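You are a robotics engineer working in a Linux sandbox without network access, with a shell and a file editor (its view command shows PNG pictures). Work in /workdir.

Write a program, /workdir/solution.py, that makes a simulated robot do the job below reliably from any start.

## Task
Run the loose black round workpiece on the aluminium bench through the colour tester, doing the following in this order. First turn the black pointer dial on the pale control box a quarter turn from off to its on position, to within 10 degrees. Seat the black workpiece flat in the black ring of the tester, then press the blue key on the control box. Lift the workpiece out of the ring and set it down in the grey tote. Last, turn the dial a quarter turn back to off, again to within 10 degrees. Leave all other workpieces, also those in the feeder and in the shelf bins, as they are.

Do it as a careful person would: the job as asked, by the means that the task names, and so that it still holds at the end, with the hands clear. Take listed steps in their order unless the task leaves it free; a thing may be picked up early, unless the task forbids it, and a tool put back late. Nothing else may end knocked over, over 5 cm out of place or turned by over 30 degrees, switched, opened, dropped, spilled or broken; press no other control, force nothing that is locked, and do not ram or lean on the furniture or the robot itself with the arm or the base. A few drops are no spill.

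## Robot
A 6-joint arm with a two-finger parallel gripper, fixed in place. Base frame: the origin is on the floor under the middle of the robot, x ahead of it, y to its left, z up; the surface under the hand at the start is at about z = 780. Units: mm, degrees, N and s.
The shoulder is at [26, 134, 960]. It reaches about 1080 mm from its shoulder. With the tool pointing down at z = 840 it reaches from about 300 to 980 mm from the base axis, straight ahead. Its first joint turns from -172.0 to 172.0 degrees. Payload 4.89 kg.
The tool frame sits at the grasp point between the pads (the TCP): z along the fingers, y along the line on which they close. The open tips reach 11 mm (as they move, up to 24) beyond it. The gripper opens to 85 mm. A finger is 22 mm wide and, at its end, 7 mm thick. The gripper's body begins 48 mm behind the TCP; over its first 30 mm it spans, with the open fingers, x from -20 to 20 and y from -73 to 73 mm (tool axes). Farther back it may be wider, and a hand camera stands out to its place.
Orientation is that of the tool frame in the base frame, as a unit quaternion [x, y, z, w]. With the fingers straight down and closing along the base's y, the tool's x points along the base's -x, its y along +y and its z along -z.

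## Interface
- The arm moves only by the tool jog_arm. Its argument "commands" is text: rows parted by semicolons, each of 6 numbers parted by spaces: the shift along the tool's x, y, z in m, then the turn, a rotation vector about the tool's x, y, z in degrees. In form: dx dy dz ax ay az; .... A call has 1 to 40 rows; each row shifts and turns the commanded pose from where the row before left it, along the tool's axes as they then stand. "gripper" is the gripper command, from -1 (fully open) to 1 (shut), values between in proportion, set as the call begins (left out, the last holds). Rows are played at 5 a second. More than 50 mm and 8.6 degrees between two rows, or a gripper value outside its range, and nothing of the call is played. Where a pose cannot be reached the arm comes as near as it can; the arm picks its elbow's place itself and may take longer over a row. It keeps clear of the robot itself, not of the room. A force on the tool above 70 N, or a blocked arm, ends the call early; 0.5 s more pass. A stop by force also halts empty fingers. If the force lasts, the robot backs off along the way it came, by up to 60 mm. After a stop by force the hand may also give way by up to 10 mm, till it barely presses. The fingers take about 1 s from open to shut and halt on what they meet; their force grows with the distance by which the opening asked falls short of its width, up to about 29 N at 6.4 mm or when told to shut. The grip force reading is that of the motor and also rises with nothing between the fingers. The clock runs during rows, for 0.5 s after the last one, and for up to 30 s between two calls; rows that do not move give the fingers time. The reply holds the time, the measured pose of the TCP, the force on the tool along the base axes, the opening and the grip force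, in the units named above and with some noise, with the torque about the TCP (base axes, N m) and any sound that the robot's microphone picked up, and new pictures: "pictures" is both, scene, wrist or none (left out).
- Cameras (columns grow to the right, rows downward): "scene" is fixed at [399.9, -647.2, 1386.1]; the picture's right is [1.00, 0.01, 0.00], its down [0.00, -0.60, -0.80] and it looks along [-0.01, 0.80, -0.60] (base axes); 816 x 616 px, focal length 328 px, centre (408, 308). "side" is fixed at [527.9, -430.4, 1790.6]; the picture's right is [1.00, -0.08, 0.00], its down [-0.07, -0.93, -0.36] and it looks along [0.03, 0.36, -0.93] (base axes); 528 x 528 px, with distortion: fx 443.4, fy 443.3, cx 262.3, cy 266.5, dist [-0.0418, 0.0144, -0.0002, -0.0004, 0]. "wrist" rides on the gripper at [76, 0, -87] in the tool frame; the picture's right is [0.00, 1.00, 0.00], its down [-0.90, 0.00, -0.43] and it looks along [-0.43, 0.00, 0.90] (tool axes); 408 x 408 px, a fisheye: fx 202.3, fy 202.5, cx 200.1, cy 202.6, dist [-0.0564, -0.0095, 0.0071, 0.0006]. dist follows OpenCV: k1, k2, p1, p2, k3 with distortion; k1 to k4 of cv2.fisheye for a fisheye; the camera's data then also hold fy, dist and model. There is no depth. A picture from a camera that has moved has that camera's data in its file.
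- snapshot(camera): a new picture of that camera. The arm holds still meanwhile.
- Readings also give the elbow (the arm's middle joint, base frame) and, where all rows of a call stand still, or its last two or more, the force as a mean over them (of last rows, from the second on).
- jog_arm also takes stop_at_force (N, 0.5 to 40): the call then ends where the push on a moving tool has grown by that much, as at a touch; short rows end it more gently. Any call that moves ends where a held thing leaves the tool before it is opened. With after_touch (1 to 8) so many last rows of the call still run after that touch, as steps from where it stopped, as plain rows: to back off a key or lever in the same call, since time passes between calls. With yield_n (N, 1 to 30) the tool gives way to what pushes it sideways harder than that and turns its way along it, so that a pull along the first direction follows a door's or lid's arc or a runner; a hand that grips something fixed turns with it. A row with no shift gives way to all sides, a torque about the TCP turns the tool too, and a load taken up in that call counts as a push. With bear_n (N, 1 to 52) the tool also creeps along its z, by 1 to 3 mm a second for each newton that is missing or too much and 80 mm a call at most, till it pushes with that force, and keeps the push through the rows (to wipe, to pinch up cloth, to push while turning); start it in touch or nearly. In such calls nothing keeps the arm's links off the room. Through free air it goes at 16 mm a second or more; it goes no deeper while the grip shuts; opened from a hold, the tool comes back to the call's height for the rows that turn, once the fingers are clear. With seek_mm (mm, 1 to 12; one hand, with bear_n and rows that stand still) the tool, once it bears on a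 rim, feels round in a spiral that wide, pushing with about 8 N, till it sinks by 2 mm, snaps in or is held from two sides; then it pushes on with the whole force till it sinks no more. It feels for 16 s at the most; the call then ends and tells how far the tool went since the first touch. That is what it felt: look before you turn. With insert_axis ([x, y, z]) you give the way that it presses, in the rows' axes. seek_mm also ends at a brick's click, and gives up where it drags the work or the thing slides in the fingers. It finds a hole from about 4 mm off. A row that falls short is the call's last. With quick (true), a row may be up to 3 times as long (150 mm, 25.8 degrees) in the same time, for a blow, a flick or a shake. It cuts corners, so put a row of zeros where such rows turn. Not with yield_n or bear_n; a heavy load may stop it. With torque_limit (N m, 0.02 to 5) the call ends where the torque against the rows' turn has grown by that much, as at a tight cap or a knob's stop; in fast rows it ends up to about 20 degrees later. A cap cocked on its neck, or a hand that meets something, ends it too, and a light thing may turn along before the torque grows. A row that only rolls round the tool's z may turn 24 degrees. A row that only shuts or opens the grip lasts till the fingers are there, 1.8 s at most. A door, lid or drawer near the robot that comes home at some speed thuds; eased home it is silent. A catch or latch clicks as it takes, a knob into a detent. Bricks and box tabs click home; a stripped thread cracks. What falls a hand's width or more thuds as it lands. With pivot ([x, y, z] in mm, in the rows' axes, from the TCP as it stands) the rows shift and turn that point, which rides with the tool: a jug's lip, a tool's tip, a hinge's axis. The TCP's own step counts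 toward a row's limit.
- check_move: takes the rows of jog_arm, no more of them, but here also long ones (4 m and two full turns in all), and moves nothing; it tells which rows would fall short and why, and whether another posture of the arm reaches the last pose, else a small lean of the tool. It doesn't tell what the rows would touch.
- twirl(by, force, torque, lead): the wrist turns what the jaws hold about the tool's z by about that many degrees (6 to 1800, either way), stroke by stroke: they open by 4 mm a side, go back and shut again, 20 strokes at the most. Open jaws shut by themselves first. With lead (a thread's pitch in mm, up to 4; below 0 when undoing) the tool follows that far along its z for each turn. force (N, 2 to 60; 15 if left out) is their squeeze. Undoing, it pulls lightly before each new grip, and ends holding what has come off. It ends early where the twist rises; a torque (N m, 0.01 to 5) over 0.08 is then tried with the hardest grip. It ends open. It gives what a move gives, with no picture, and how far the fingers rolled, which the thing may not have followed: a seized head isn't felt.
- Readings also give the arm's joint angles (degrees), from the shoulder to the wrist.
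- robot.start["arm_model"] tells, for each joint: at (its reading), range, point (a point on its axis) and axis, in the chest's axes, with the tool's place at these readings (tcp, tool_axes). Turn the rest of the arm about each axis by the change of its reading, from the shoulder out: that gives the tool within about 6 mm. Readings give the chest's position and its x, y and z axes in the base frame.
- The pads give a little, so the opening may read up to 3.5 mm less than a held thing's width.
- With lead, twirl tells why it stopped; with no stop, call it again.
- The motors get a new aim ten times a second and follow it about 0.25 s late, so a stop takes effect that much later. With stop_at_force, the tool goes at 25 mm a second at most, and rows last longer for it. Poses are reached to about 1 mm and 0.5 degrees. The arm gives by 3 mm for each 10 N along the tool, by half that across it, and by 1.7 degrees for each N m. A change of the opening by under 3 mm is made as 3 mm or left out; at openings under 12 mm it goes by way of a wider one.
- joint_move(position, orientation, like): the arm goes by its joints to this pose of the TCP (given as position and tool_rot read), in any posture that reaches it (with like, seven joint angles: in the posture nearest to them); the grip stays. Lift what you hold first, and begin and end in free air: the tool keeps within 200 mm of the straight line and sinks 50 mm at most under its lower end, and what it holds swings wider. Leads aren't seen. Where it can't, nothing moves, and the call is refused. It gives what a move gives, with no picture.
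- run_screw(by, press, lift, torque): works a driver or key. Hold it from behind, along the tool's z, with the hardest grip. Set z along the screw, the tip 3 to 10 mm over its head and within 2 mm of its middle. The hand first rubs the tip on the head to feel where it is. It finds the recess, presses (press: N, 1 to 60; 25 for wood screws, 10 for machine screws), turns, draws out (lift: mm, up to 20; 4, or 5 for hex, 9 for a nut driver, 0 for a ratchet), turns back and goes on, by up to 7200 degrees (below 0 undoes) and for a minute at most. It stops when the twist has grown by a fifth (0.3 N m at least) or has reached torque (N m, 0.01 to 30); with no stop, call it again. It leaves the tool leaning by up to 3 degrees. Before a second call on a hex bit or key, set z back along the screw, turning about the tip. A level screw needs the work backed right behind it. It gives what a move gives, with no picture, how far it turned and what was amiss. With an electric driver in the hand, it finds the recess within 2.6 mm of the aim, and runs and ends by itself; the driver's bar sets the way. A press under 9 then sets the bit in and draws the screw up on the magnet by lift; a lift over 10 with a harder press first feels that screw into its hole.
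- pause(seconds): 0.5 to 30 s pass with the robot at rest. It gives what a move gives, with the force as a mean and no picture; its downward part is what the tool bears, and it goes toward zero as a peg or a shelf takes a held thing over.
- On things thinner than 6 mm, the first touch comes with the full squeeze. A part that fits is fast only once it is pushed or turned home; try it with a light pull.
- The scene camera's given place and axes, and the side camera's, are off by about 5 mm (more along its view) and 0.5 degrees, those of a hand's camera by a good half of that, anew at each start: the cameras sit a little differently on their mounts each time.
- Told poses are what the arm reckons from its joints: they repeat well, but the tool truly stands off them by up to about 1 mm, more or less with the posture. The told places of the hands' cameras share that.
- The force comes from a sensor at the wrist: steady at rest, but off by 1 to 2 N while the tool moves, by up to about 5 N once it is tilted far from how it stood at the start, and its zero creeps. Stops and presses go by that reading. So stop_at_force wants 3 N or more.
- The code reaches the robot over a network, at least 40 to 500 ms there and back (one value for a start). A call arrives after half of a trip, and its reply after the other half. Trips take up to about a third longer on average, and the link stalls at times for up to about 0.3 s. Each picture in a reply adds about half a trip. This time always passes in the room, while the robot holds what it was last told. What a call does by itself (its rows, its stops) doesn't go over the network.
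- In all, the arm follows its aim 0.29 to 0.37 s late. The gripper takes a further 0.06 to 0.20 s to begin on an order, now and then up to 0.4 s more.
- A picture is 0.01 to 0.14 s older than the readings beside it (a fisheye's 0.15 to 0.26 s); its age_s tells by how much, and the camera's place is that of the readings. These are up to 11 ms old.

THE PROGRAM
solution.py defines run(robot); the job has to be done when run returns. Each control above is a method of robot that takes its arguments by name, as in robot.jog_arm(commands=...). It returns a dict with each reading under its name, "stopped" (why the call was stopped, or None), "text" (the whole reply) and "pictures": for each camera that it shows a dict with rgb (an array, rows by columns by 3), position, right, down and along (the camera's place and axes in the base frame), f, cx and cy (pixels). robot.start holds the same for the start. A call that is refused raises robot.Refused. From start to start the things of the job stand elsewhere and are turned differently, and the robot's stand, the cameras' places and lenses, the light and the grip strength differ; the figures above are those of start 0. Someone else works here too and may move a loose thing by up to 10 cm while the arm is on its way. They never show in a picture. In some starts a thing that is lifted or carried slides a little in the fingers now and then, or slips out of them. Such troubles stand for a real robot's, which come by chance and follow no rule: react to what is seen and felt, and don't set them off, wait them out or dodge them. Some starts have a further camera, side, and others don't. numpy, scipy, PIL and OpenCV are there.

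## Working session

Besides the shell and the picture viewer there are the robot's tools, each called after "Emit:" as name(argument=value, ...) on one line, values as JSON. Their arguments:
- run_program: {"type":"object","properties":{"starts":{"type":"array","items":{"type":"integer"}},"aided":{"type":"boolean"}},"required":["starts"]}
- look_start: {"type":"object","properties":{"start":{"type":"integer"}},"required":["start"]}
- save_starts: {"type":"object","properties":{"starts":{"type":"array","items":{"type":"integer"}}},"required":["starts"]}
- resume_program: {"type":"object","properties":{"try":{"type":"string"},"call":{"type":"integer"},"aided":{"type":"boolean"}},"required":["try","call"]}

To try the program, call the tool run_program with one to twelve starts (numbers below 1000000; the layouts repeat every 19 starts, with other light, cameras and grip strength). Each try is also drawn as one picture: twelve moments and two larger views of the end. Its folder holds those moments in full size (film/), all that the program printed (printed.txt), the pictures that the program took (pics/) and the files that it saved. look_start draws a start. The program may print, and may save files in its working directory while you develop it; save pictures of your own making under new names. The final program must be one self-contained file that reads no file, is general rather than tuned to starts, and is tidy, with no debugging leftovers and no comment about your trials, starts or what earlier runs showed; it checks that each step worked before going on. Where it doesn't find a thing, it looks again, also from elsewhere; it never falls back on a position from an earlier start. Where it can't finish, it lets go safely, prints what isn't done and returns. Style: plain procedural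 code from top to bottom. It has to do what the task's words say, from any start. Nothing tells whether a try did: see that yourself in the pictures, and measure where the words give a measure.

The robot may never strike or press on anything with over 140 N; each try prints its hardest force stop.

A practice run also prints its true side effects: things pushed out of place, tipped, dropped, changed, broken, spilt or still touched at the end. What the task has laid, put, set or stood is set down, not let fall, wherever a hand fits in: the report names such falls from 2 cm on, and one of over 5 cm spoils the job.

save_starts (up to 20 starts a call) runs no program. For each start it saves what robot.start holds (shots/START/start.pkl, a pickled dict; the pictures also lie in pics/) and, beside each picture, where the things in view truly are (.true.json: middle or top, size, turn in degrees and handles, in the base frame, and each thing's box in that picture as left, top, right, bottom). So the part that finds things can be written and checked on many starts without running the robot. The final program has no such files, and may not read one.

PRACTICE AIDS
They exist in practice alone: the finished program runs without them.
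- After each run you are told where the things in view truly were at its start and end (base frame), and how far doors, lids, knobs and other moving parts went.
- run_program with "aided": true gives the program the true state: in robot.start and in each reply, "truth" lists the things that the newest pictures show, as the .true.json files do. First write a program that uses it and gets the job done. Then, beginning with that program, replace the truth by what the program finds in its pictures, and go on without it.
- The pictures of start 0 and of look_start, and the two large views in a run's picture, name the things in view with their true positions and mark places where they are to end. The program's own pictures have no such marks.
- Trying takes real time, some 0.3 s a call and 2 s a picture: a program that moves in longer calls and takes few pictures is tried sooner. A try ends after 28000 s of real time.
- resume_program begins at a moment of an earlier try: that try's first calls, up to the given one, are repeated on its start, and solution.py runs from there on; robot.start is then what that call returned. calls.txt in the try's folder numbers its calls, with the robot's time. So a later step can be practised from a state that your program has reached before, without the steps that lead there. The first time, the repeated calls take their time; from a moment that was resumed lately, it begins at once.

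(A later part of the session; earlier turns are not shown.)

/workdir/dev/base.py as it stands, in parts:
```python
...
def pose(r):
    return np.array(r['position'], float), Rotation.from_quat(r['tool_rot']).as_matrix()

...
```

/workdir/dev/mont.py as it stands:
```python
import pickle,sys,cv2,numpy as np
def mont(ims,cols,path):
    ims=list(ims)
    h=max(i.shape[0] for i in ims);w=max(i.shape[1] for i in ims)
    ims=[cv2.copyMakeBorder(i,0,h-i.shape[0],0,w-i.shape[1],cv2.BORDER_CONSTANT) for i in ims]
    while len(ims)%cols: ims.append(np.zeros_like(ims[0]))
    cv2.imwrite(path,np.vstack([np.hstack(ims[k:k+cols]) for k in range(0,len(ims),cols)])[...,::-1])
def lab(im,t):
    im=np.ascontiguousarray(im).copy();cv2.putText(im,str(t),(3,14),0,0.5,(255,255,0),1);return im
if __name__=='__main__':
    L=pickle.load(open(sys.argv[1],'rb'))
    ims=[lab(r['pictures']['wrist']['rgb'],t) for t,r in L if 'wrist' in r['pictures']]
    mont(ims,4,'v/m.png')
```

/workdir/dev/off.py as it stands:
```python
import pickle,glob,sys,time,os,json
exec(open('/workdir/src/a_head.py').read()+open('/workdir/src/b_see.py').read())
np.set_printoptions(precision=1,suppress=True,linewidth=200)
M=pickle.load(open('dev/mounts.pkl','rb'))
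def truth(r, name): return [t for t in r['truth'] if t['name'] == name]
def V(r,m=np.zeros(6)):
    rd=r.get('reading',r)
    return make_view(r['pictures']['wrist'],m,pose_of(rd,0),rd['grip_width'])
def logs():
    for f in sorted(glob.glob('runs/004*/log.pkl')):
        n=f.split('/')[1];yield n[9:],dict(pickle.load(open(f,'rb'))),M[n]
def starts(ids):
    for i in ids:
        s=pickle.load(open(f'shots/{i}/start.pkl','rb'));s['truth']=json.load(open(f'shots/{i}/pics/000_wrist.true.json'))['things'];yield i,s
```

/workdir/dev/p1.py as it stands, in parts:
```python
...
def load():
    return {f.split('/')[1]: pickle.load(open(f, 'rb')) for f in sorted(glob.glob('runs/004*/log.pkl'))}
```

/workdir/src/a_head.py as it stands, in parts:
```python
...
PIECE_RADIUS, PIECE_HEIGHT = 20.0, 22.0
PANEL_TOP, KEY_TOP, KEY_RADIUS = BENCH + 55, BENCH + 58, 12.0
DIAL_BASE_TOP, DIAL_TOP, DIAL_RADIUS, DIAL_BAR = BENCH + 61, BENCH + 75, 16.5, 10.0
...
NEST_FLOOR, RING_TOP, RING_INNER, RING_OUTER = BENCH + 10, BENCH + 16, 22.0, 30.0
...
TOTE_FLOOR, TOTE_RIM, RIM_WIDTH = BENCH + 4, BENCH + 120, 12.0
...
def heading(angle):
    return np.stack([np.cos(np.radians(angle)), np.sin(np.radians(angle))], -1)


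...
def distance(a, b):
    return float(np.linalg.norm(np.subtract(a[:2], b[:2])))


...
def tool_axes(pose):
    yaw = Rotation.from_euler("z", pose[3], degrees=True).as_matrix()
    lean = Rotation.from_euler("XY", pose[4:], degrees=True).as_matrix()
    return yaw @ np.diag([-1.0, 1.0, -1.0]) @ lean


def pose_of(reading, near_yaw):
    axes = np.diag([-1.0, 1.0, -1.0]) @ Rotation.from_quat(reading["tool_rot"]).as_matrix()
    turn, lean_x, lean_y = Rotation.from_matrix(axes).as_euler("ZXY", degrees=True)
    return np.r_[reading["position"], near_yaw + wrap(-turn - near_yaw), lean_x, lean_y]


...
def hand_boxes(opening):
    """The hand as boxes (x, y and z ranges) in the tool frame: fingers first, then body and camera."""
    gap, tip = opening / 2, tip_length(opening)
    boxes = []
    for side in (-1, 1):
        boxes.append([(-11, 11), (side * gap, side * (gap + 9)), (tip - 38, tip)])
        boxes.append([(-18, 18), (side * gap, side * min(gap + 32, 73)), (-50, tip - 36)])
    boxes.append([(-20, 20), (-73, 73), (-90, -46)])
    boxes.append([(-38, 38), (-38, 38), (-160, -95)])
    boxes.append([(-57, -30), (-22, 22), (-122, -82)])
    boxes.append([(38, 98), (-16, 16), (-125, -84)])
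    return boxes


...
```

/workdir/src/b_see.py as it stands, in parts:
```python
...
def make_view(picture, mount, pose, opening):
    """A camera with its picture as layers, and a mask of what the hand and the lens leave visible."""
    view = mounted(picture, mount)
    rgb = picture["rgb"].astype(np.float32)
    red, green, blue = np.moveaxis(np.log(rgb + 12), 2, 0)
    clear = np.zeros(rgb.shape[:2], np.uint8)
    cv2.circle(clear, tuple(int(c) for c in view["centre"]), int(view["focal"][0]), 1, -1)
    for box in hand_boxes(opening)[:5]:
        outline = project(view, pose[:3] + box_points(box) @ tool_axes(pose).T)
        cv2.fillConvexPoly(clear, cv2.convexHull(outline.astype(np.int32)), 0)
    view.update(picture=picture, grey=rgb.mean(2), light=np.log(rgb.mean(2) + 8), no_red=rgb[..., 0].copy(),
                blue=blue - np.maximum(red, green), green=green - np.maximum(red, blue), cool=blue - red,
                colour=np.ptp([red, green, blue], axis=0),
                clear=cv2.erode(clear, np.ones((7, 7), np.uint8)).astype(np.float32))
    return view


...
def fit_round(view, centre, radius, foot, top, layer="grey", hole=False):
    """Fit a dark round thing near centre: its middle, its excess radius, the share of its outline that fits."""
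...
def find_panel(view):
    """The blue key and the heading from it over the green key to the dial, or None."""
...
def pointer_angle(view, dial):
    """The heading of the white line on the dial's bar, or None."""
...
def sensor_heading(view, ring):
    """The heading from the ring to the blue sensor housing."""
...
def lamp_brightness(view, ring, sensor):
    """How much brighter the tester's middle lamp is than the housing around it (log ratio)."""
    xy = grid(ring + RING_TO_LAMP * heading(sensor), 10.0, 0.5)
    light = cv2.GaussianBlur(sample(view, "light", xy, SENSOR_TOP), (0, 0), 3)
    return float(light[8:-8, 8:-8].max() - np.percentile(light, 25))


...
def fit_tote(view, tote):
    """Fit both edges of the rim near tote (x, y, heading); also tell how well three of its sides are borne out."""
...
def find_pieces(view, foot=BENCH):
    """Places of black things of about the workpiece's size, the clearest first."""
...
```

View /workdir/v/m.png

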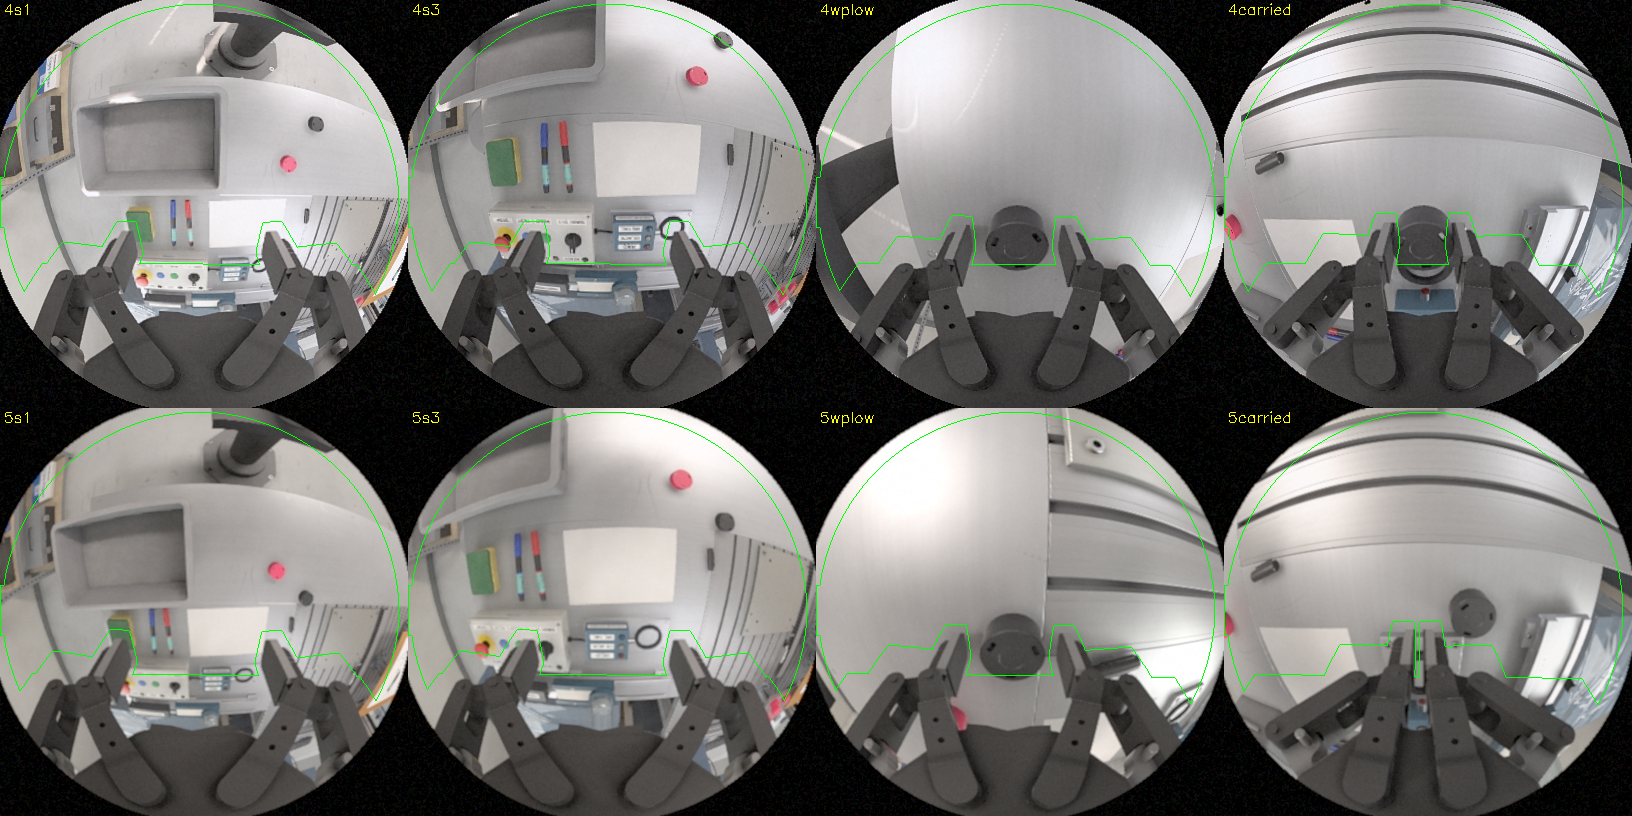

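```bash
cd /workdir && grep -h INHAND runs/004_start10/printed.txt runs/004_start1/printed.txt; grep -h -i inhand runs/003_start0/printed.txt; python3 - <<'E'
import pickle
L=dict(pickle.load(open('/workdir/runs/004_start1/log.pkl','rb')))
r=L['grip']; print(r.keys()); print({k:v for k,v in r['reading'].items() if k not in('text','truth')}); print({k:v for k,v in r['pictures']['wrist'].items() if k!='rgb'}); print(r['truth'][0])
s=pickle.load(open('/workdir/shots/1/start.pkl','rb')); print(s.keys())
E
grep -n -A3 -B1 'overring' runs/004_start1/printed.txt
```

```text
INHAND grip [-0.4  0.1 18.1] 0 [447.0, -121.0, 791.0] 40.0 None
INHAND lift [-0.7  0.2 17.3] 0 [447.0, -121.0, 843.0] 40.0 None
INHAND carried [-0.5  0.  17.2] 0 [775.0, -39.0, 843.0] 40.0 None
INHAND overring [ 0.3  0.5 17.5] 0 [775.0, -109.0, 823.0] 40.0 None
INHAND regrip [ 1.   0.  18.4] 0 [775.0, -109.0, 801.0] 40.0 None
INHAND lift2 [ 0.8  0.4 14.9] 1 [775.0, -109.0, 845.0] 40.0 None
INHAND lift3 [ 0.6  0.2 15.5] 1 [775.0, -109.0, 944.0] 40.0 None
INHAND overtote [ 0.2 -0.3 14.9] 1 [377.0, -365.0, 945.0] 40.0 None
INHAND intote [ 0.5 -0.  15.7] 1 [377.0, -365.0, 824.0] 40.0 None
INHAND grip [-0.7  0.5 18.7] 0 [536.0, 184.0, 791.0] 39.6 None
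INHAND lift [-0.7  0.1 18.4] 0 [535.0, 184.0, 842.0] 39.6 None
INHAND carried [-1.6  0.7 20.7] 1 [826.0, 9.0, 839.0] 40.0 None
INHAND overring [-1.6  0.2 21.8] 1 [826.0, -61.0, 819.0] 39.6 None
INHAND regrip [-0.9 -0.2 18.6] 0 [824.0, -61.0, 801.0] 39.6 None
INHAND lift2 [-0.9  0.  18.5] 0 [824.0, -61.0, 841.0] 39.6 None
INHAND lift3 [-0.1  0.1 17.9] 0 [824.0, -60.0, 942.0] 39.6 None
INHAND overtote [-0.7  0.4 18.5] 0 [459.0, -260.0, 942.0] 39.6 None
INHAND intote [-0.8  0.1 18.7] 0 [459.0, -260.0, 822.0] 39.6 None
dict_keys(['stopped', 'text', 'taken', 'truth', 'pictures', 'reading'])
{'stopped': None, 'clock': 60.3, 'position': [535.6, 184.7, 809.7], 'tool_rot': [0.708, 0.706, -0.001, -0.002], 'ft_force': [0.4, -0.1, 0.2], 'mean force': [0.19, -0.15, 0.08], 'moment': [0.03, 0.06, 0.03], 'grip_width': 39.6, 'grip_force': 42.3, 'joint angles': [5.9, 20.4, 0.0, 121.0, 141.3, 89.9, 96.0], 'elbow': [207.0, 22.0, 1357.9], "joints allow a turn about the tool's z of": [80.0, -270.0], 'chest position': [0.0, -0.1, 960.0], 'chest axes': [[1.0, 0.0, 0.0], [0.0, 1.0, 0.0], [0.0, 0.0, 1.0]]}
{'position': array([535.1, 260.7, 895.4]), 'right': array([ 1.0e+00, -4.0e-04, -2.6e-03]), 'down': array([ 8.000e-04, -9.041e-01,  4.275e-01]), 'along': array([-0.0025, -0.4275, -0.9041]), 'f': 202.3, 'cx': 200.1, 'cy': 202.6, 'fy': 202.5, 'dist': array([-0.0564, -0.0095,  0.0071,  0.0006]), 'model': 'fisheye', 'age_s': 0.162}
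{'name': 'main switch', 'centre': [822.0, -268.0, 845.0], 'handles': [[822.0, -268.0, 851.0]], 'moves': 'turns', 'axis': [0.0, 0.0, -1.0], 'pivot': [822.0, -268.0, 835.0], 'now': 90.0, 'shut_open': [0.0, 90.0]}
dict_keys(['stopped', 'text', 'clock', 'position', 'tool_rot', 'ft_force', 'moment', 'grip_width', 'grip_force', 'joint angles', 'elbow', 'chest position', 'chest axes', 'pictures', 'arm_model'])
31-[825. -60. 840.] -90 -> [825.8, -59.3, 840.8] [-90.08   0.    -0.16] F [0.3, 0.9, -0.1] M [-0.11, 0.06, 0.01] w 39.6 42.3 t 67.8 None 
32:INHAND overring [-1.6  0.2 21.8] 1 [826.0, -61.0, 819.0] 39.6 None
33-[825. -60. 805.] -90 -> [825.9, -59.0, 822.8] [-90.08   0.    -0.16] F [-0.3, 0.2, 1.2] M [-0.02, -0.05, 0.01] w 39.6 41.6 t 71.3 stopped in row 12: the force on the tool changed by as much as was asked; the commanded pose now lies on the row's line, as far along as the tool got 
34-still {'gripper': -0.3647058823529412} -> [825.9, -59.0, 822.8] [-90.08   0.    -0.16] F [-0.6, -0.2, 0.4] M [0.02, -0.08, 0.02] w 58.4 0.1 t 73.0 None 
35-[825. -60. 865.] -90 -> [825.1, -60.1, 864.9] [-9.016e+01 -8.000e-02  2.400e-01] F [0.3, 0.3, -0.5] M [-0.03, 0.04, 0.0] w 58.4 0.1 t 74.5 None 
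```

```bash
cd /workdir && python3 - <<'E'
import re
p='src/a_head.py';s=open(p).read()
s=s.replace('''        boxes.append([(-18, 18), (side * gap, side * min(gap + 32, 73)), (-50, tip - 36)])
    boxes.append([(-20, 20), (-73, 73), (-90, -46)])
''','''        boxes.append([(-18, 18), (side * gap, side * min(gap + 32, 73)), (-50, tip - 36)])
        boxes.append([(-20, 20), (0, side * 73), (-90, -47)])
''')
open(p,'w').write(s)
p='src/b_see.py';s=open(p).read()
s=s.replace("hand_boxes(opening)[:5]","hand_boxes(opening)[:6]")
open(p,'w').write(s)
E
cat > dev/t2.py <<'E'
exec(open('dev/off.py').read())
np.set_printoptions(precision=2)
def held(view,pose,guess):
    # guess: foot centre in world
    xy,foot=guess[:2],guess[2]
    for _ in range(3):
        xy,ex,sh=fit_round(view,xy,PIECE_RADIUS,foot,foot+PIECE_HEIGHT)
        eye=view['position']; mid=np.r_[xy,foot+11]
        mid=eye+(mid-eye)*PIECE_RADIUS/(PIECE_RADIUS+ex+0.25)
        xy,foot=mid[:2],mid[2]-11
    return np.r_[xy,foot],ex,sh
for n,L,m in logs():
    out=[]
    for t in ['wplow','grip','lift','carried','overring','regrip','lift2','lift3','overtote','intote']:
        if t not in L: continue
        r=L[t]; v=V(r,m); pose=pose_of(r['reading'],0); A=tool_axes(pose)
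        b=truth(r,'round workpiece')[0]['centre']
        g=pose[:3]+A@[0,0,29.6]
        e,ex,sh=held(v,pose,g)
        est=A.T@(e+[0,0,11]-pose[:3]); tr=A.T@(b-pose[:3])
        out.append(f'{t}:{est[0]:.1f},{est[1]:.1f},{est[2]:.1f}|{tr[0]:.1f},{tr[2]:.1f}|{sh:.1f}')
    print(n,' '.join(out))
E
python3 dev/t2.py
```

```text
1 wplow:-1.1,-1.5,17.5|-0.7,18.6|1.0 grip:-1.0,-0.4,17.4|-0.7,18.7|1.0 lift:-1.4,-0.4,17.6|-0.7,18.4|1.0 carried:-2.4,-0.5,23.7|-1.6,20.7|0.9 overring:-0.5,0.0,17.0|-1.6,21.8|0.5 regrip:-0.5,-0.2,16.9|-0.9,18.6|0.5 lift2:-1.0,-0.5,17.4|-0.9,18.5|0.7 lift3:6.9,0.2,9.8|-0.1,17.9|0.4 overtote:-1.2,-0.5,17.7|-0.7,18.5|1.0 intote:-1.2,-0.7,17.7|-0.8,18.7|1.0
10 wplow:-1.4,-0.8,17.6|-0.4,18.0|0.9 grip:-1.4,-0.8,17.7|-0.4,18.1|1.0 lift:-1.5,-1.0,17.5|-0.7,17.3|1.0 carried:-1.3,-1.0,17.2|-0.5,17.2|0.8 overring:-4.3,-1.0,23.5|0.3,17.5|0.5 regrip:16.1,-0.8,2.3|1.0,18.4|0.4 lift2:-0.5,-0.6,14.7|0.8,14.9|0.7 lift3:8.6,-0.9,6.1|0.6,15.5|0.5 overtote:-0.6,-0.9,14.9|0.2,14.9|1.0 intote:-0.6,-0.8,14.6|0.5,15.7|1.0
11 wplow:-0.9,-0.9,16.5|-0.6,18.2|1.0 grip:-1.0,-0.8,16.7|-0.6,18.3|1.0 lift:-1.0,-1.0,16.7|-0.8,17.5|1.0 carried:4.7,-1.2,4.2|-0.2,16.7|0.6 overring:-5.4,-0.6,23.5|-0.2,16.9|0.4 regrip:17.0,-1.5,-0.0|-0.9,18.6|0.4 lift2:-1.0,-1.0,17.2|-0.3,18.6|0.8 lift3:8.3,-1.6,8.6|-0.2,18.6|0.5 overtote:-0.5,-1.0,17.1|-0.3,18.6|0.9 intote:-0.5,-1.0,17.0|-0.1,18.1|0.9
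14 wplow:-1.4,-0.3,17.0|-0.5,18.2|1.0 grip:-1.4,0.1,17.3|-0.5,18.3|1.0 lift:-1.6,-0.1,17.2|-0.4,18.0|1.0 carried:-1.5,0.3,17.0|-0.9,17.2|0.8 overring:-4.0,-0.1,22.3|-0.1,18.2|0.5 regrip:15.6,0.3,3.2|1.1,18.3|0.3 lift2:-0.0,0.4,17.7|1.2,18.1|0.7 lift3:6.1,0.2,12.3|1.5,18.0|0.5 overtote:0.3,0.4,17.2|1.8,18.4|1.0 intote:0.4,-0.5,17.2|2.2,18.7|0.9
15 wplow:-0.6,-0.2,18.2|-0.5,18.4|1.0 grip:-0.7,-0.3,18.4|-0.5,18.5|1.0 lift:-0.7,-0.5,18.8|-0.3,18.3|1.0 carried:-0.4,-0.2,18.5|0.8,18.3|0.9 overring:-3.5,-0.6,25.0|0.5,18.3|0.5 regrip:15.6,-0.5,2.7|-0.3,18.7|0.3 lift2:-1.4,-0.6,18.7|-0.2,18.0|0.7 lift3:5.0,-0.4,12.6|-0.1,17.9|0.5 overtote:-0.7,0.5,18.5|-0.2,18.0|0.9 intote:-0.7,0.4,18.3|0.1,17.9|0.8
16 wplow:-1.4,-0.3,17.7|-1.5,18.6|1.0 grip:-1.4,-0.5,17.6|-0.5,18.6|1.0 lift:-1.1,-0.9,17.8|-0.3,18.3|1.0 carried:-1.2,-0.8,17.5|-0.7,18.1|0.8 overring:-3.1,-1.3,20.9|-0.5,17.8|0.4 regrip:-2.5,-0.6,20.5|0.7,18.7|0.5 lift2:0.3,-0.8,18.0|0.7,18.5|0.6 lift3:4.0,-0.3,14.1|0.9,18.4|0.5 overtote:0.6,-0.6,17.9|0.6,18.5|0.9 intote:-0.1,-0.8,18.1|0.1,18.8|0.9
2 wplow:-1.8,-0.7,18.4|-1.4,18.8|0.9 grip:-1.8,-0.2,18.5|-1.4,18.9|1.0 lift:-2.3,-0.1,18.6|-1.6,18.8|1.0 carried:-2.3,-0.3,19.4|-1.5,18.9|0.7 overring:-5.1,-0.6,24.6|-1.7,18.3|0.5 regrip:-2.4,0.3,19.5|-1.3,18.5|0.5 lift2:-1.1,0.2,18.4|-1.1,18.3|0.7 lift3:9.4,0.7,8.4|-0.9,18.1|0.5 overtote:-1.1,0.2,17.9|-0.7,18.4|1.0 intote:-1.4,-0.2,18.1|-0.8,19.0|0.9
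4 wplow:-2.2,1.8,17.5|-1.1,18.0|1.0 grip:-2.2,0.5,17.6|-1.1,18.1|1.0 lift:-2.1,0.6,17.4|-1.2,17.3|1.0 carried:-2.2,0.3,17.5|-1.1,18.0|0.9 overring:-3.2,0.5,19.4|-1.2,17.3|0.6 regrip:16.6,0.7,0.3|-0.8,18.3|0.4 lift2:-1.5,0.4,18.1|-0.8,18.3|0.7 lift3:8.6,1.0,7.9|-0.9,18.2|0.5 overtote:-1.4,0.6,18.1|-0.4,18.7|0.9 intote:-1.4,0.5,18.4|-0.3,17.6|1.0
5 wplow:-2.5,1.8,18.7|-1.2,18.2|1.0 grip:-2.6,0.9,19.0|-1.2,18.4|0.9 lift:-2.5,0.7,19.0|-1.0,18.6|1.0 carried:-16.8,-3.4,43.9|-1.5,69.4|0.0
6 wplow:-1.6,1.2,17.9|-1.1,18.2|1.0 grip:-1.6,0.0,18.2|-1.1,18.3|1.0 lift:-1.5,-0.3,18.3|-1.3,18.4|1.0 carried:-1.5,-0.1,17.8|-1.2,17.8|0.8 overring:-3.0,0.0,20.7|-1.2,17.8|0.5 regrip:-1.6,-0.1,18.8|-0.8,18.5|0.7 lift2:-1.5,-0.0,18.2|-0.9,18.6|0.8 lift3:7.4,0.0,9.5|-0.9,17.6|0.5 overtote:-1.3,0.0,18.1|-1.0,18.3|1.0 intote:-1.0,0.3,18.1|-0.6,17.7|1.0
7 wplow:-2.0,-0.5,18.3|-0.8,18.9|1.0 grip:-1.9,-0.5,18.5|-0.8,19.1|1.0 lift:-2.5,-0.6,18.7|-0.9,18.5|1.0 carried:-1.9,-0.3,18.6|-0.7,18.9|0.8 overring:-6.6,-0.9,26.2|-0.8,18.7|0.5 regrip:15.8,-0.8,2.7|0.1,19.0|0.3 lift2:-1.4,-0.7,17.7|-0.1,19.1|0.6 lift3:4.2,-1.0,13.0|-0.1,18.8|0.5 overtote:-1.8,-0.4,18.8|-0.8,19.0|1.0 intote:-1.6,-0.5,18.2|0.1,18.5|1.0
8 wplow:0.4,-0.0,16.7|-0.7,18.0|1.0 grip:0.4,0.4,16.8|-0.7,18.0|1.0 lift:0.5,0.5,17.2|-0.6,18.1|1.0 carried:0.7,0.3,17.1|-1.0,17.8|0.9 overring:-0.4,-0.2,18.7|-0.2,18.4|0.5 regrip:-0.5,1.0,20.2|1.2,18.9|0.6 lift2:2.2,0.1,17.7|1.4,19.1|0.7 lift3:6.7,0.1,13.3|1.2,18.2|0.5 overtote:1.9,0.9,17.6|1.1,18.4|1.0 intote:2.2,0.4,18.2|1.6,18.3|0.9
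```

```bash
cd /workdir && ls dev; grep -l least_squares dev/*.py; cat $(grep -l 'mounts.pkl' dev/p*.py | head -1) | head -60; python3 -c "
import pickle,sys
sys.path.insert(0,'dev')
from mont import *
ims=[]
for n in (1,7,14):
    L=dict(pickle.load(open(f'runs/004_start{n}/log.pkl','rb')))
    ims+=[lab(L[t]['pictures']['wrist']['rgb'],t) for t in ['inring','lamp','overtote','set']]
mont(ims,4,'v/m.png')
"
```

```text
base.py
cam.py
e1.py
e2.py
e3.py
mont.py
mounts.pkl
off.py
p1.py
t1.py
t2.py
dev/p1.py
```

View /workdir/v/m.png

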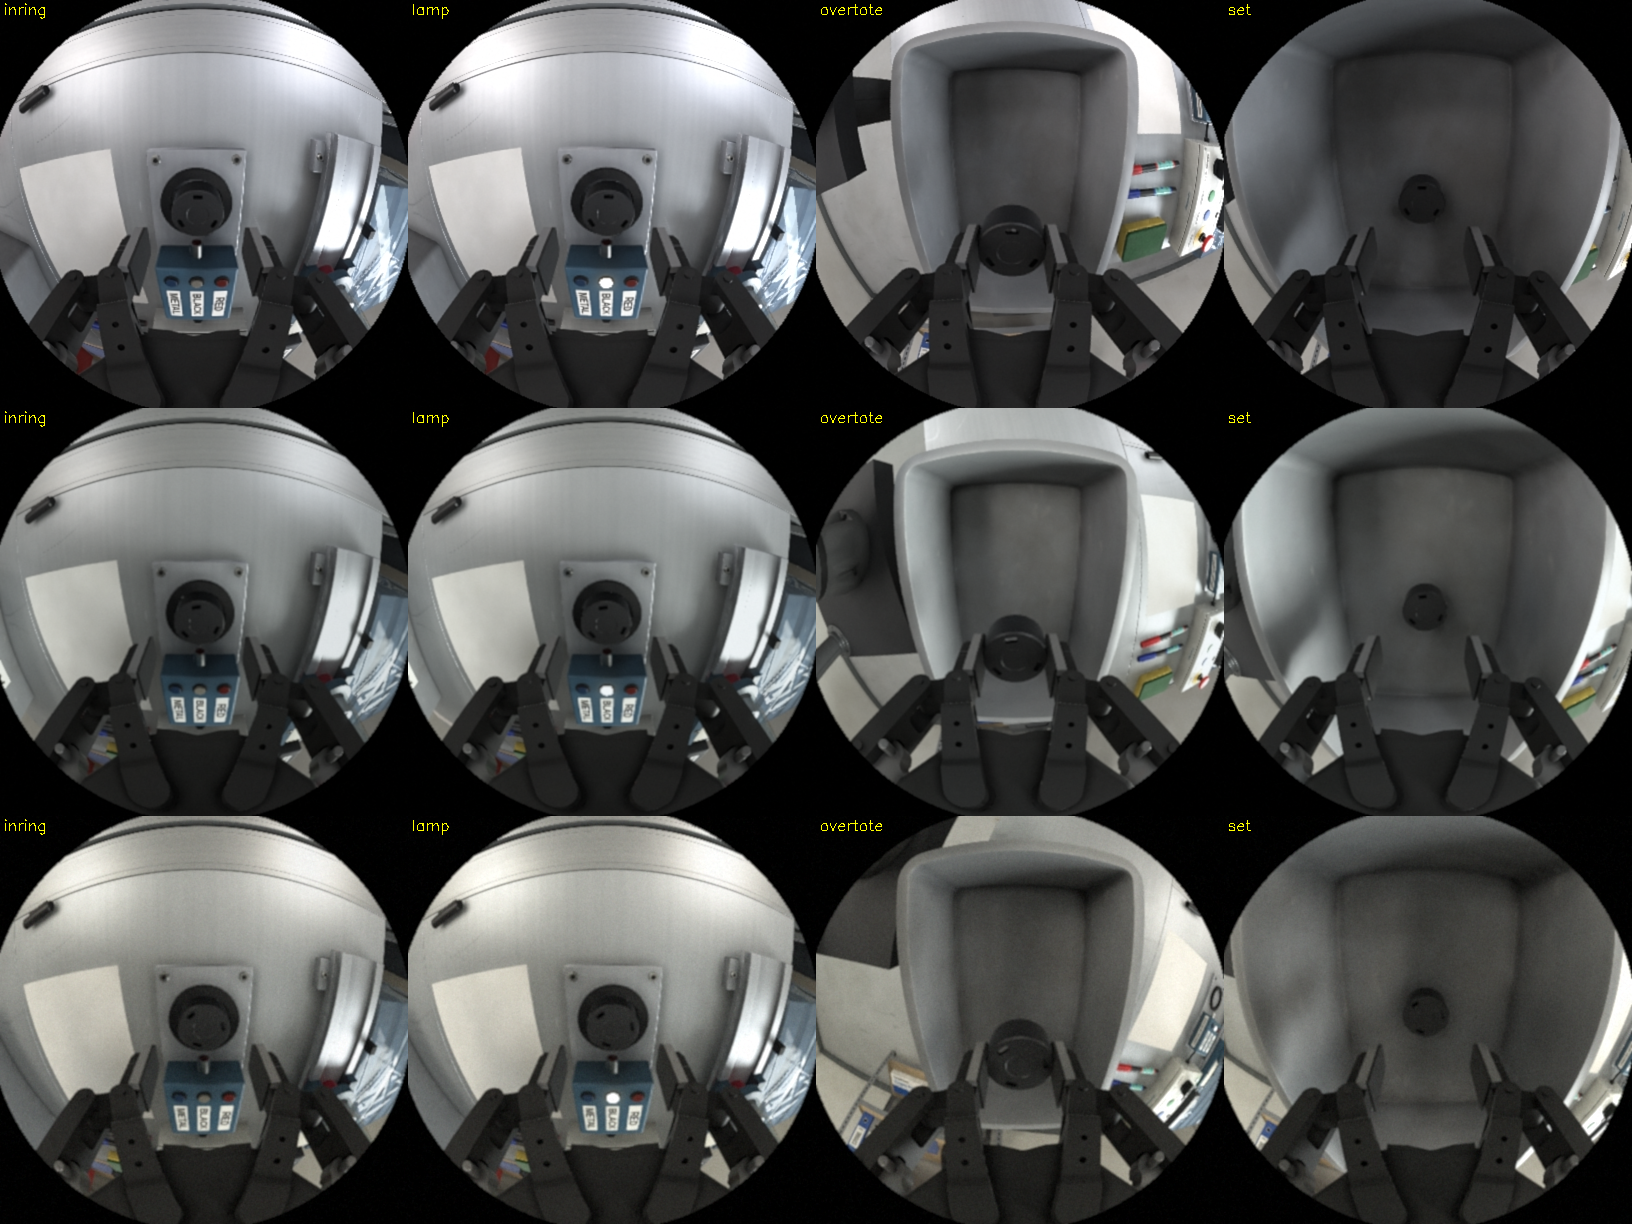

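```bash
cd /workdir && cat > dev/t3.py <<'E'
exec(open('dev/off.py').read())
np.set_printoptions(precision=1)
for n,L,m in logs():
    r=L['cal0']; key=np.array(truth(r,'TEST key')[0]['centre'][:2]); dial=np.array(truth(r,'main switch')[0]['centre'][:2])
    o=[]
    for t in ['cal+','cal0','cal-','dial']:
        v=V(L[t]); f=find_panel(v)
        if f is None: o.append('none'); continue
        for s in f[0]+np.outer([0,41],heading(f[1])):
            c,e,sh=fit_round(v,s,KEY_RADIUS,PANEL_TOP,KEY_TOP,'no_red'); o.append(f'{e:.1f}/{sh:.2f}')
    print(n,'keys',*o)
    o=[]
    for t in ['dial','on','on2','off']:
        if t not in L: continue
        v=V(L[t],m); c,e,sh=fit_round(v,dial+2,DIAL_RADIUS,PANEL_TOP,DIAL_BASE_TOP)
        o.append(f'{c-dial} {e:.1f}/{sh:.2f} {pointer_angle(v,c)}')
    print('  dial',*o)
    ring=np.array(truth(L['ring'],'tester nest')[0]['top'][:2])
    o=[]
    for t in ['ring950','ring']:
        v=V(L[t],m); c,e,sh=fit_round(v,ring+2,RING_OUTER,NEST_FLOOR,RING_TOP); c2,e2,sh2=fit_round(v,ring+2,RING_INNER,NEST_FLOOR,RING_TOP,hole=True)
        o.append(f'{c-ring} {e:.1f}/{sh:.2f} {c2-ring} {e2:.1f}/{sh2:.2f} {sensor_heading(v,c)}')
    print('  ring',*o)
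    if 'lamp' in L:
        print('  lamp',[round(lamp_brightness(V(L[t],m),ring,-90),2) for t in ['ring','inring','lamp']],end=' ')
        T=truth(L['overtote'],'crate')[0]; tt=np.r_[T['top'][:2],T['yaw']]
        f=fit_tote(V(L['overtote'],m),tt+[3,3,1]); print('tote',f[0]-tt,round(f[1],2),end=' ')
        for t in ['set','set2']:
            v=V(L[t],m); b=np.array(truth(L[t],'round workpiece')[0]['centre'][:2])
            c,e,sh=fit_round(v,b+2,20,TOTE_FLOOR,TOTE_FLOOR+22); P=find_pieces(v,TOTE_FLOOR)
            print(t,c-b,f'{e:.1f}/{sh:.2f}',[(round(distance(p,b)),round(s,2)) for p,s in P][:3],end=' ')
        print()
E
python3 dev/t3.py
```

```text
1 keys 0.1/1.00 0.0/1.00 -0.0/1.00 -0.0/1.00 -0.2/1.00 -0.1/1.00 0.1/1.00 0.1/1.00
  dial [-0.2  0.1] 0.2/0.96 1.0 [-1.1 -0.6] 0.2/0.90 269.0 [-0.8 -0.9] 0.2/0.94 268.0 [-0.4  0.2] 0.2/0.92 1.0
  ring [-1.  -0.5] -0.0/1.00 [-1.1 -0.5] 0.5/1.00 270.0 [-0.9 -1. ] 0.4/1.00 [-0.9 -0.9] 0.5/1.00 269.0
  lamp [0.49, 0.49, 0.93] tote [-0.3  0.1  0.3] 0.74 set [-1.1 -0.7] -0.0/0.82 [(5, 0.45)] set2 [-1.1 -0.3] -0.3/0.99 [(5, 0.51), (166, 0.19), (228, 0.18)] 
10 keys -0.4/1.00 -0.5/1.00 -0.5/1.00 -0.5/1.00 -0.6/1.00 -0.5/1.00 -0.6/1.00 -0.5/1.00
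  dial [-0.4 -0.5] 0.1/0.90 0.0 [-1.  -1.4] 0.0/0.90 269.0 [-1.2 -1.4] 0.0/0.92 269.0 [-0.5 -0.6] 0.1/0.92 1.0
  ring [-1.5 -1.3] -0.1/1.00 [-1.5 -1.2] 0.5/1.00 270.0 [-0.8 -1.7] 0.3/0.97 [-0.9 -1.7] 0.5/1.00 270.0
  lamp [0.49, 0.5, 1.03] tote [-0.4 -0.9  0.2] 0.75 set [-0.9 -1.3] -0.1/0.90 [(5, 0.52)] set2 [-0.8 -1.2] -0.1/1.00 [(4, 0.47), (255, 0.33), (263, 0.17)] 
11 keys 0.0/1.00 0.0/1.00 -0.1/1.00 -0.0/1.00 -0.1/1.00 -0.1/1.00 -0.1/1.00 0.0/1.00
  dial [ 0.1 -0.3] 0.3/0.90 0.0 [-0.7 -1.2] 0.2/0.90 269.0 [-0.7 -1.3] 0.2/0.90 269.0 [ 0.1 -0.6] 0.3/0.93 359.0
  ring [-0.4 -0.6] 0.1/1.00 [-0.5 -0.5] 0.5/1.00 270.0 [-0.6 -1.3] 0.4/1.00 [-0.6 -1.1] 0.5/1.00 270.0
  lamp [0.49, 0.53, 1.1] tote [-0.5  0.3 -0.1] 0.73 set [ 0.  -1.3] -0.0/0.93 [(6, 0.5)] set2 [-0.  -0.8] -0.1/0.99 [(6, 0.49), (230, 0.3), (154, 0.13)] 
14 keys -0.2/1.00 -0.3/1.00 -0.3/1.00 -0.3/1.00 -0.5/1.00 -0.3/1.00 -0.3/1.00 -0.2/1.00
  dial [ 1.2 -0.3] 0.0/0.92 1.0 [ 0.7 -1.5] 0.1/0.93 270.0 [ 0.6 -1.8] 0.0/0.90 270.0 [ 1.6 -0.2] 0.1/0.92 1.0
  ring [ 0.3 -0.5] -0.1/1.00 [ 0.2 -0.6] 0.6/1.00 270.0 [ 0.6 -1.5] 0.2/1.00 [ 0.5 -1.6] 0.6/1.00 269.0
  lamp [0.45, 0.5, 0.99] tote [ 1.5 -0.4 -0.2] 0.71 set [ 0.6 -1.2] -0.1/0.79 [(6, 0.43), (160, 0.17)] set2 [ 0.7 -1. ] -0.1/0.97 [(1, 0.52), (154, 0.22), (179, 0.18)] 
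15 keys -0.3/1.00 -0.4/1.00 -0.4/1.00 -0.4/1.00 -0.6/1.00 -0.4/1.00 -0.5/1.00 -0.4/1.00
  dial [-0.3  0.3] 0.0/0.94 1.0 [-0.7 -0.4] -0.0/0.96 269.0 [-0.9 -0.7] -0.0/0.92 270.0 [-0.3  0.5] -0.0/0.94 0.0
  ring [-1.3  0.9] -0.2/1.00 [-1.5  1. ] 0.4/1.00 270.0 [-0.9 -0.5] 0.1/1.00 [-0.9 -0.5] 0.4/1.00 36.0
  lamp [0.43, 0.44, 1.03] tote [0.5 1.7 0.6] 0.72 set [-0.2  1.5] -0.2/0.78 [(5, 0.31), (148, 0.26)] set2 [-0.5  1.4] -0.4/0.89 [(251, 0.4), (4, 0.34), (223, 0.2)] 
16 keys -0.3/1.00 -0.3/1.00 -0.4/1.00 -0.4/1.00 -0.6/1.00 -0.4/1.00 -0.4/1.00 -0.4/1.00
  dial [-0.4  0.1] 0.1/0.96 2.0 [-0.8 -0.8] 0.1/0.90 270.0 [-0.9 -0.7] 0.1/0.90 270.0 [-0.6  0.1] 0.1/0.90 1.0
  ring [-1.5 -0.4] -0.0/1.00 [-1.6 -0.5] 0.5/1.00 271.0 [-0.7 -0.9] 0.3/1.00 [-0.8 -0.8] 0.6/1.00 271.0
  lamp [0.47, 0.48, 0.98] tote [-0.4 -0.   0.2] 0.71 set [-0.7 -0.5] -0.1/0.90 [(5, 0.41)] set2 [-1.5 -0.3] -0.2/0.99 [(256, 0.71), (5, 0.52), (155, 0.14)] 
2 keys -0.2/1.00 -0.3/1.00 -0.3/1.00 -0.3/1.00 -0.5/1.00 -0.4/1.00 -0.3/1.00 -0.3/1.00
  dial [1.1 0.6] 0.0/0.92 1.0 [-0.  -0.3] -0.0/0.90 269.0 [ 0.3 -0.4] 0.0/0.92 269.0 [1.1 0.7] 0.1/0.90 1.0
  ring [-0.   0.6] -0.1/1.00 [-0.2  0.7] 0.5/1.00 270.0 [-0.1 -0.4] 0.2/1.00 [-0.1 -0.3] 0.5/1.00 269.0
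  lamp [0.47, 0.5, 0.99] tote [ 0.8  0.4 -0.3] 0.72 set [ 0.8 -0.2] -0.2/0.88 [(4, 0.53)] set2 [0.6 0.8] -0.2/0.90 [(252, 0.71), (5, 0.49), (376, 0.2)] 
4 keys -0.6/1.00 -0.6/1.00 -0.8/1.00 -0.7/1.00 -0.8/1.00 -0.7/1.00 -1.0/1.00 -0.9/1.00
  dial [ 1.1 -0.5] 0.1/0.93 2.0 [ 0.5 -1.4] 0.2/0.94 269.0 [ 0.5 -1.3] 0.1/0.94 269.0 [ 1.2 -0.4] 0.1/0.94 2.0
  ring [ 0.5 -1.2] 0.1/1.00 [ 0.4 -1.2] 0.3/1.00 270.0 [ 0.5 -1.7] 0.2/1.00 [ 0.4 -1.6] 0.3/1.00 255.0
  lamp [0.5, 0.49, 1.04] tote [ 1.1 -0.5  0.1] 0.71 set [ 0.4 -0.5] -0.1/0.93 [(2, 0.52)] set2 [0.3 0.3] -0.1/1.00 [(3, 0.5), (351, 0.19), (157, 0.15)] 
5 keys -0.6/1.00 -0.6/1.00 -0.7/1.00 -0.6/1.00 -0.7/1.00 -0.6/1.00 -0.7/1.00 -0.6/1.00
  dial [ 1.1 -0.7] -0.1/0.93 0.0 [ 0.7 -1.3] -0.1/0.90 270.0
  ring [ 0.6 -1.5] -0.2/1.00 [ 0.5 -1.6] 0.5/1.00 270.0 [ 0.8 -1.7] 0.1/0.99 [ 0.8 -1.6] 0.5/1.00 269.0
6 keys -0.3/1.00 -0.3/1.00 -0.5/1.00 -0.4/1.00 -0.6/1.00 -0.5/1.00 -0.5/1.00 -0.4/1.00
  dial [0.8 0.5] 0.1/0.92 0.0 [-0.2 -0.5] 0.0/0.90 269.0 [-0.  -0.7] 0.1/0.94 269.0 [0.8 0.5] 0.1/0.90 1.0
  ring [-0.   0.1] -0.1/1.00 [-0.1  0.2] 0.4/1.00 271.0 [-0.2 -0.6] 0.2/1.00 [-0.2 -0.6] 0.3/1.00 270.0
  lamp [0.48, 0.43, 1.02] tote [0.3 0.3 0. ] 0.75 set [ 0.1 -0.2] -0.1/0.96 [(4, 0.5)] set2 [-0.3  0.9] -0.2/0.97 [(4, 0.59), (212, 0.21)] 
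7 keys -0.4/1.00 -0.5/1.00 -0.6/1.00 -0.6/1.00 -0.7/1.00 -0.6/1.00 -0.6/1.00 -0.5/1.00
  dial [ 0.7 -0.8] 0.0/0.90 0.0 [-0.7 -1.6] -0.0/0.92 269.0 [-0.3 -1.7] 0.0/0.90 269.0 [ 0.7 -0.9] 0.1/0.93 1.0
  ring [-0.2 -1.5] -0.1/1.00 [-0.3 -1.5] 0.6/1.00 269.0 [-0.5 -2.1] 0.3/0.99 [-0.6 -2. ] 0.7/1.00 269.0
  lamp [0.52, 0.56, 1.04] tote [-0.3 -1.  -0.2] 0.72 set [-1.3 -0.7] -0.4/0.90 [(3, 0.43)] set2 [-0.7 -1.1] -0.4/1.00 [(5, 0.52), (274, 0.42), (163, 0.19)] 
8 keys -0.2/1.00 -0.3/1.00 -0.3/1.00 -0.3/1.00 -0.4/1.00 -0.3/1.00 -0.3/1.00 -0.3/1.00
  dial [0.7 0.8] 0.2/0.94 0.0 [0.2 0.2] 0.1/0.92 269.0 [0.2 0. ] 0.2/0.90 269.0 [0.8 1. ] 0.2/0.94 1.0
  ring [0.3 0.2] 0.1/1.00 [0.2 0.2] 0.5/1.00 270.0 [ 0.5 -0. ] 0.4/1.00 [0.4 0.1] 0.4/1.00 270.0
  lamp [0.5, 0.5, 0.92] tote [0.9 0.6 0.6] 0.68 set [0.9 0.3] -0.1/0.86 [(1, 0.42)] set2 [1.1 0.4] -0.2/0.99 [(255, 0.89), (2, 0.56), (152, 0.15)] 
```

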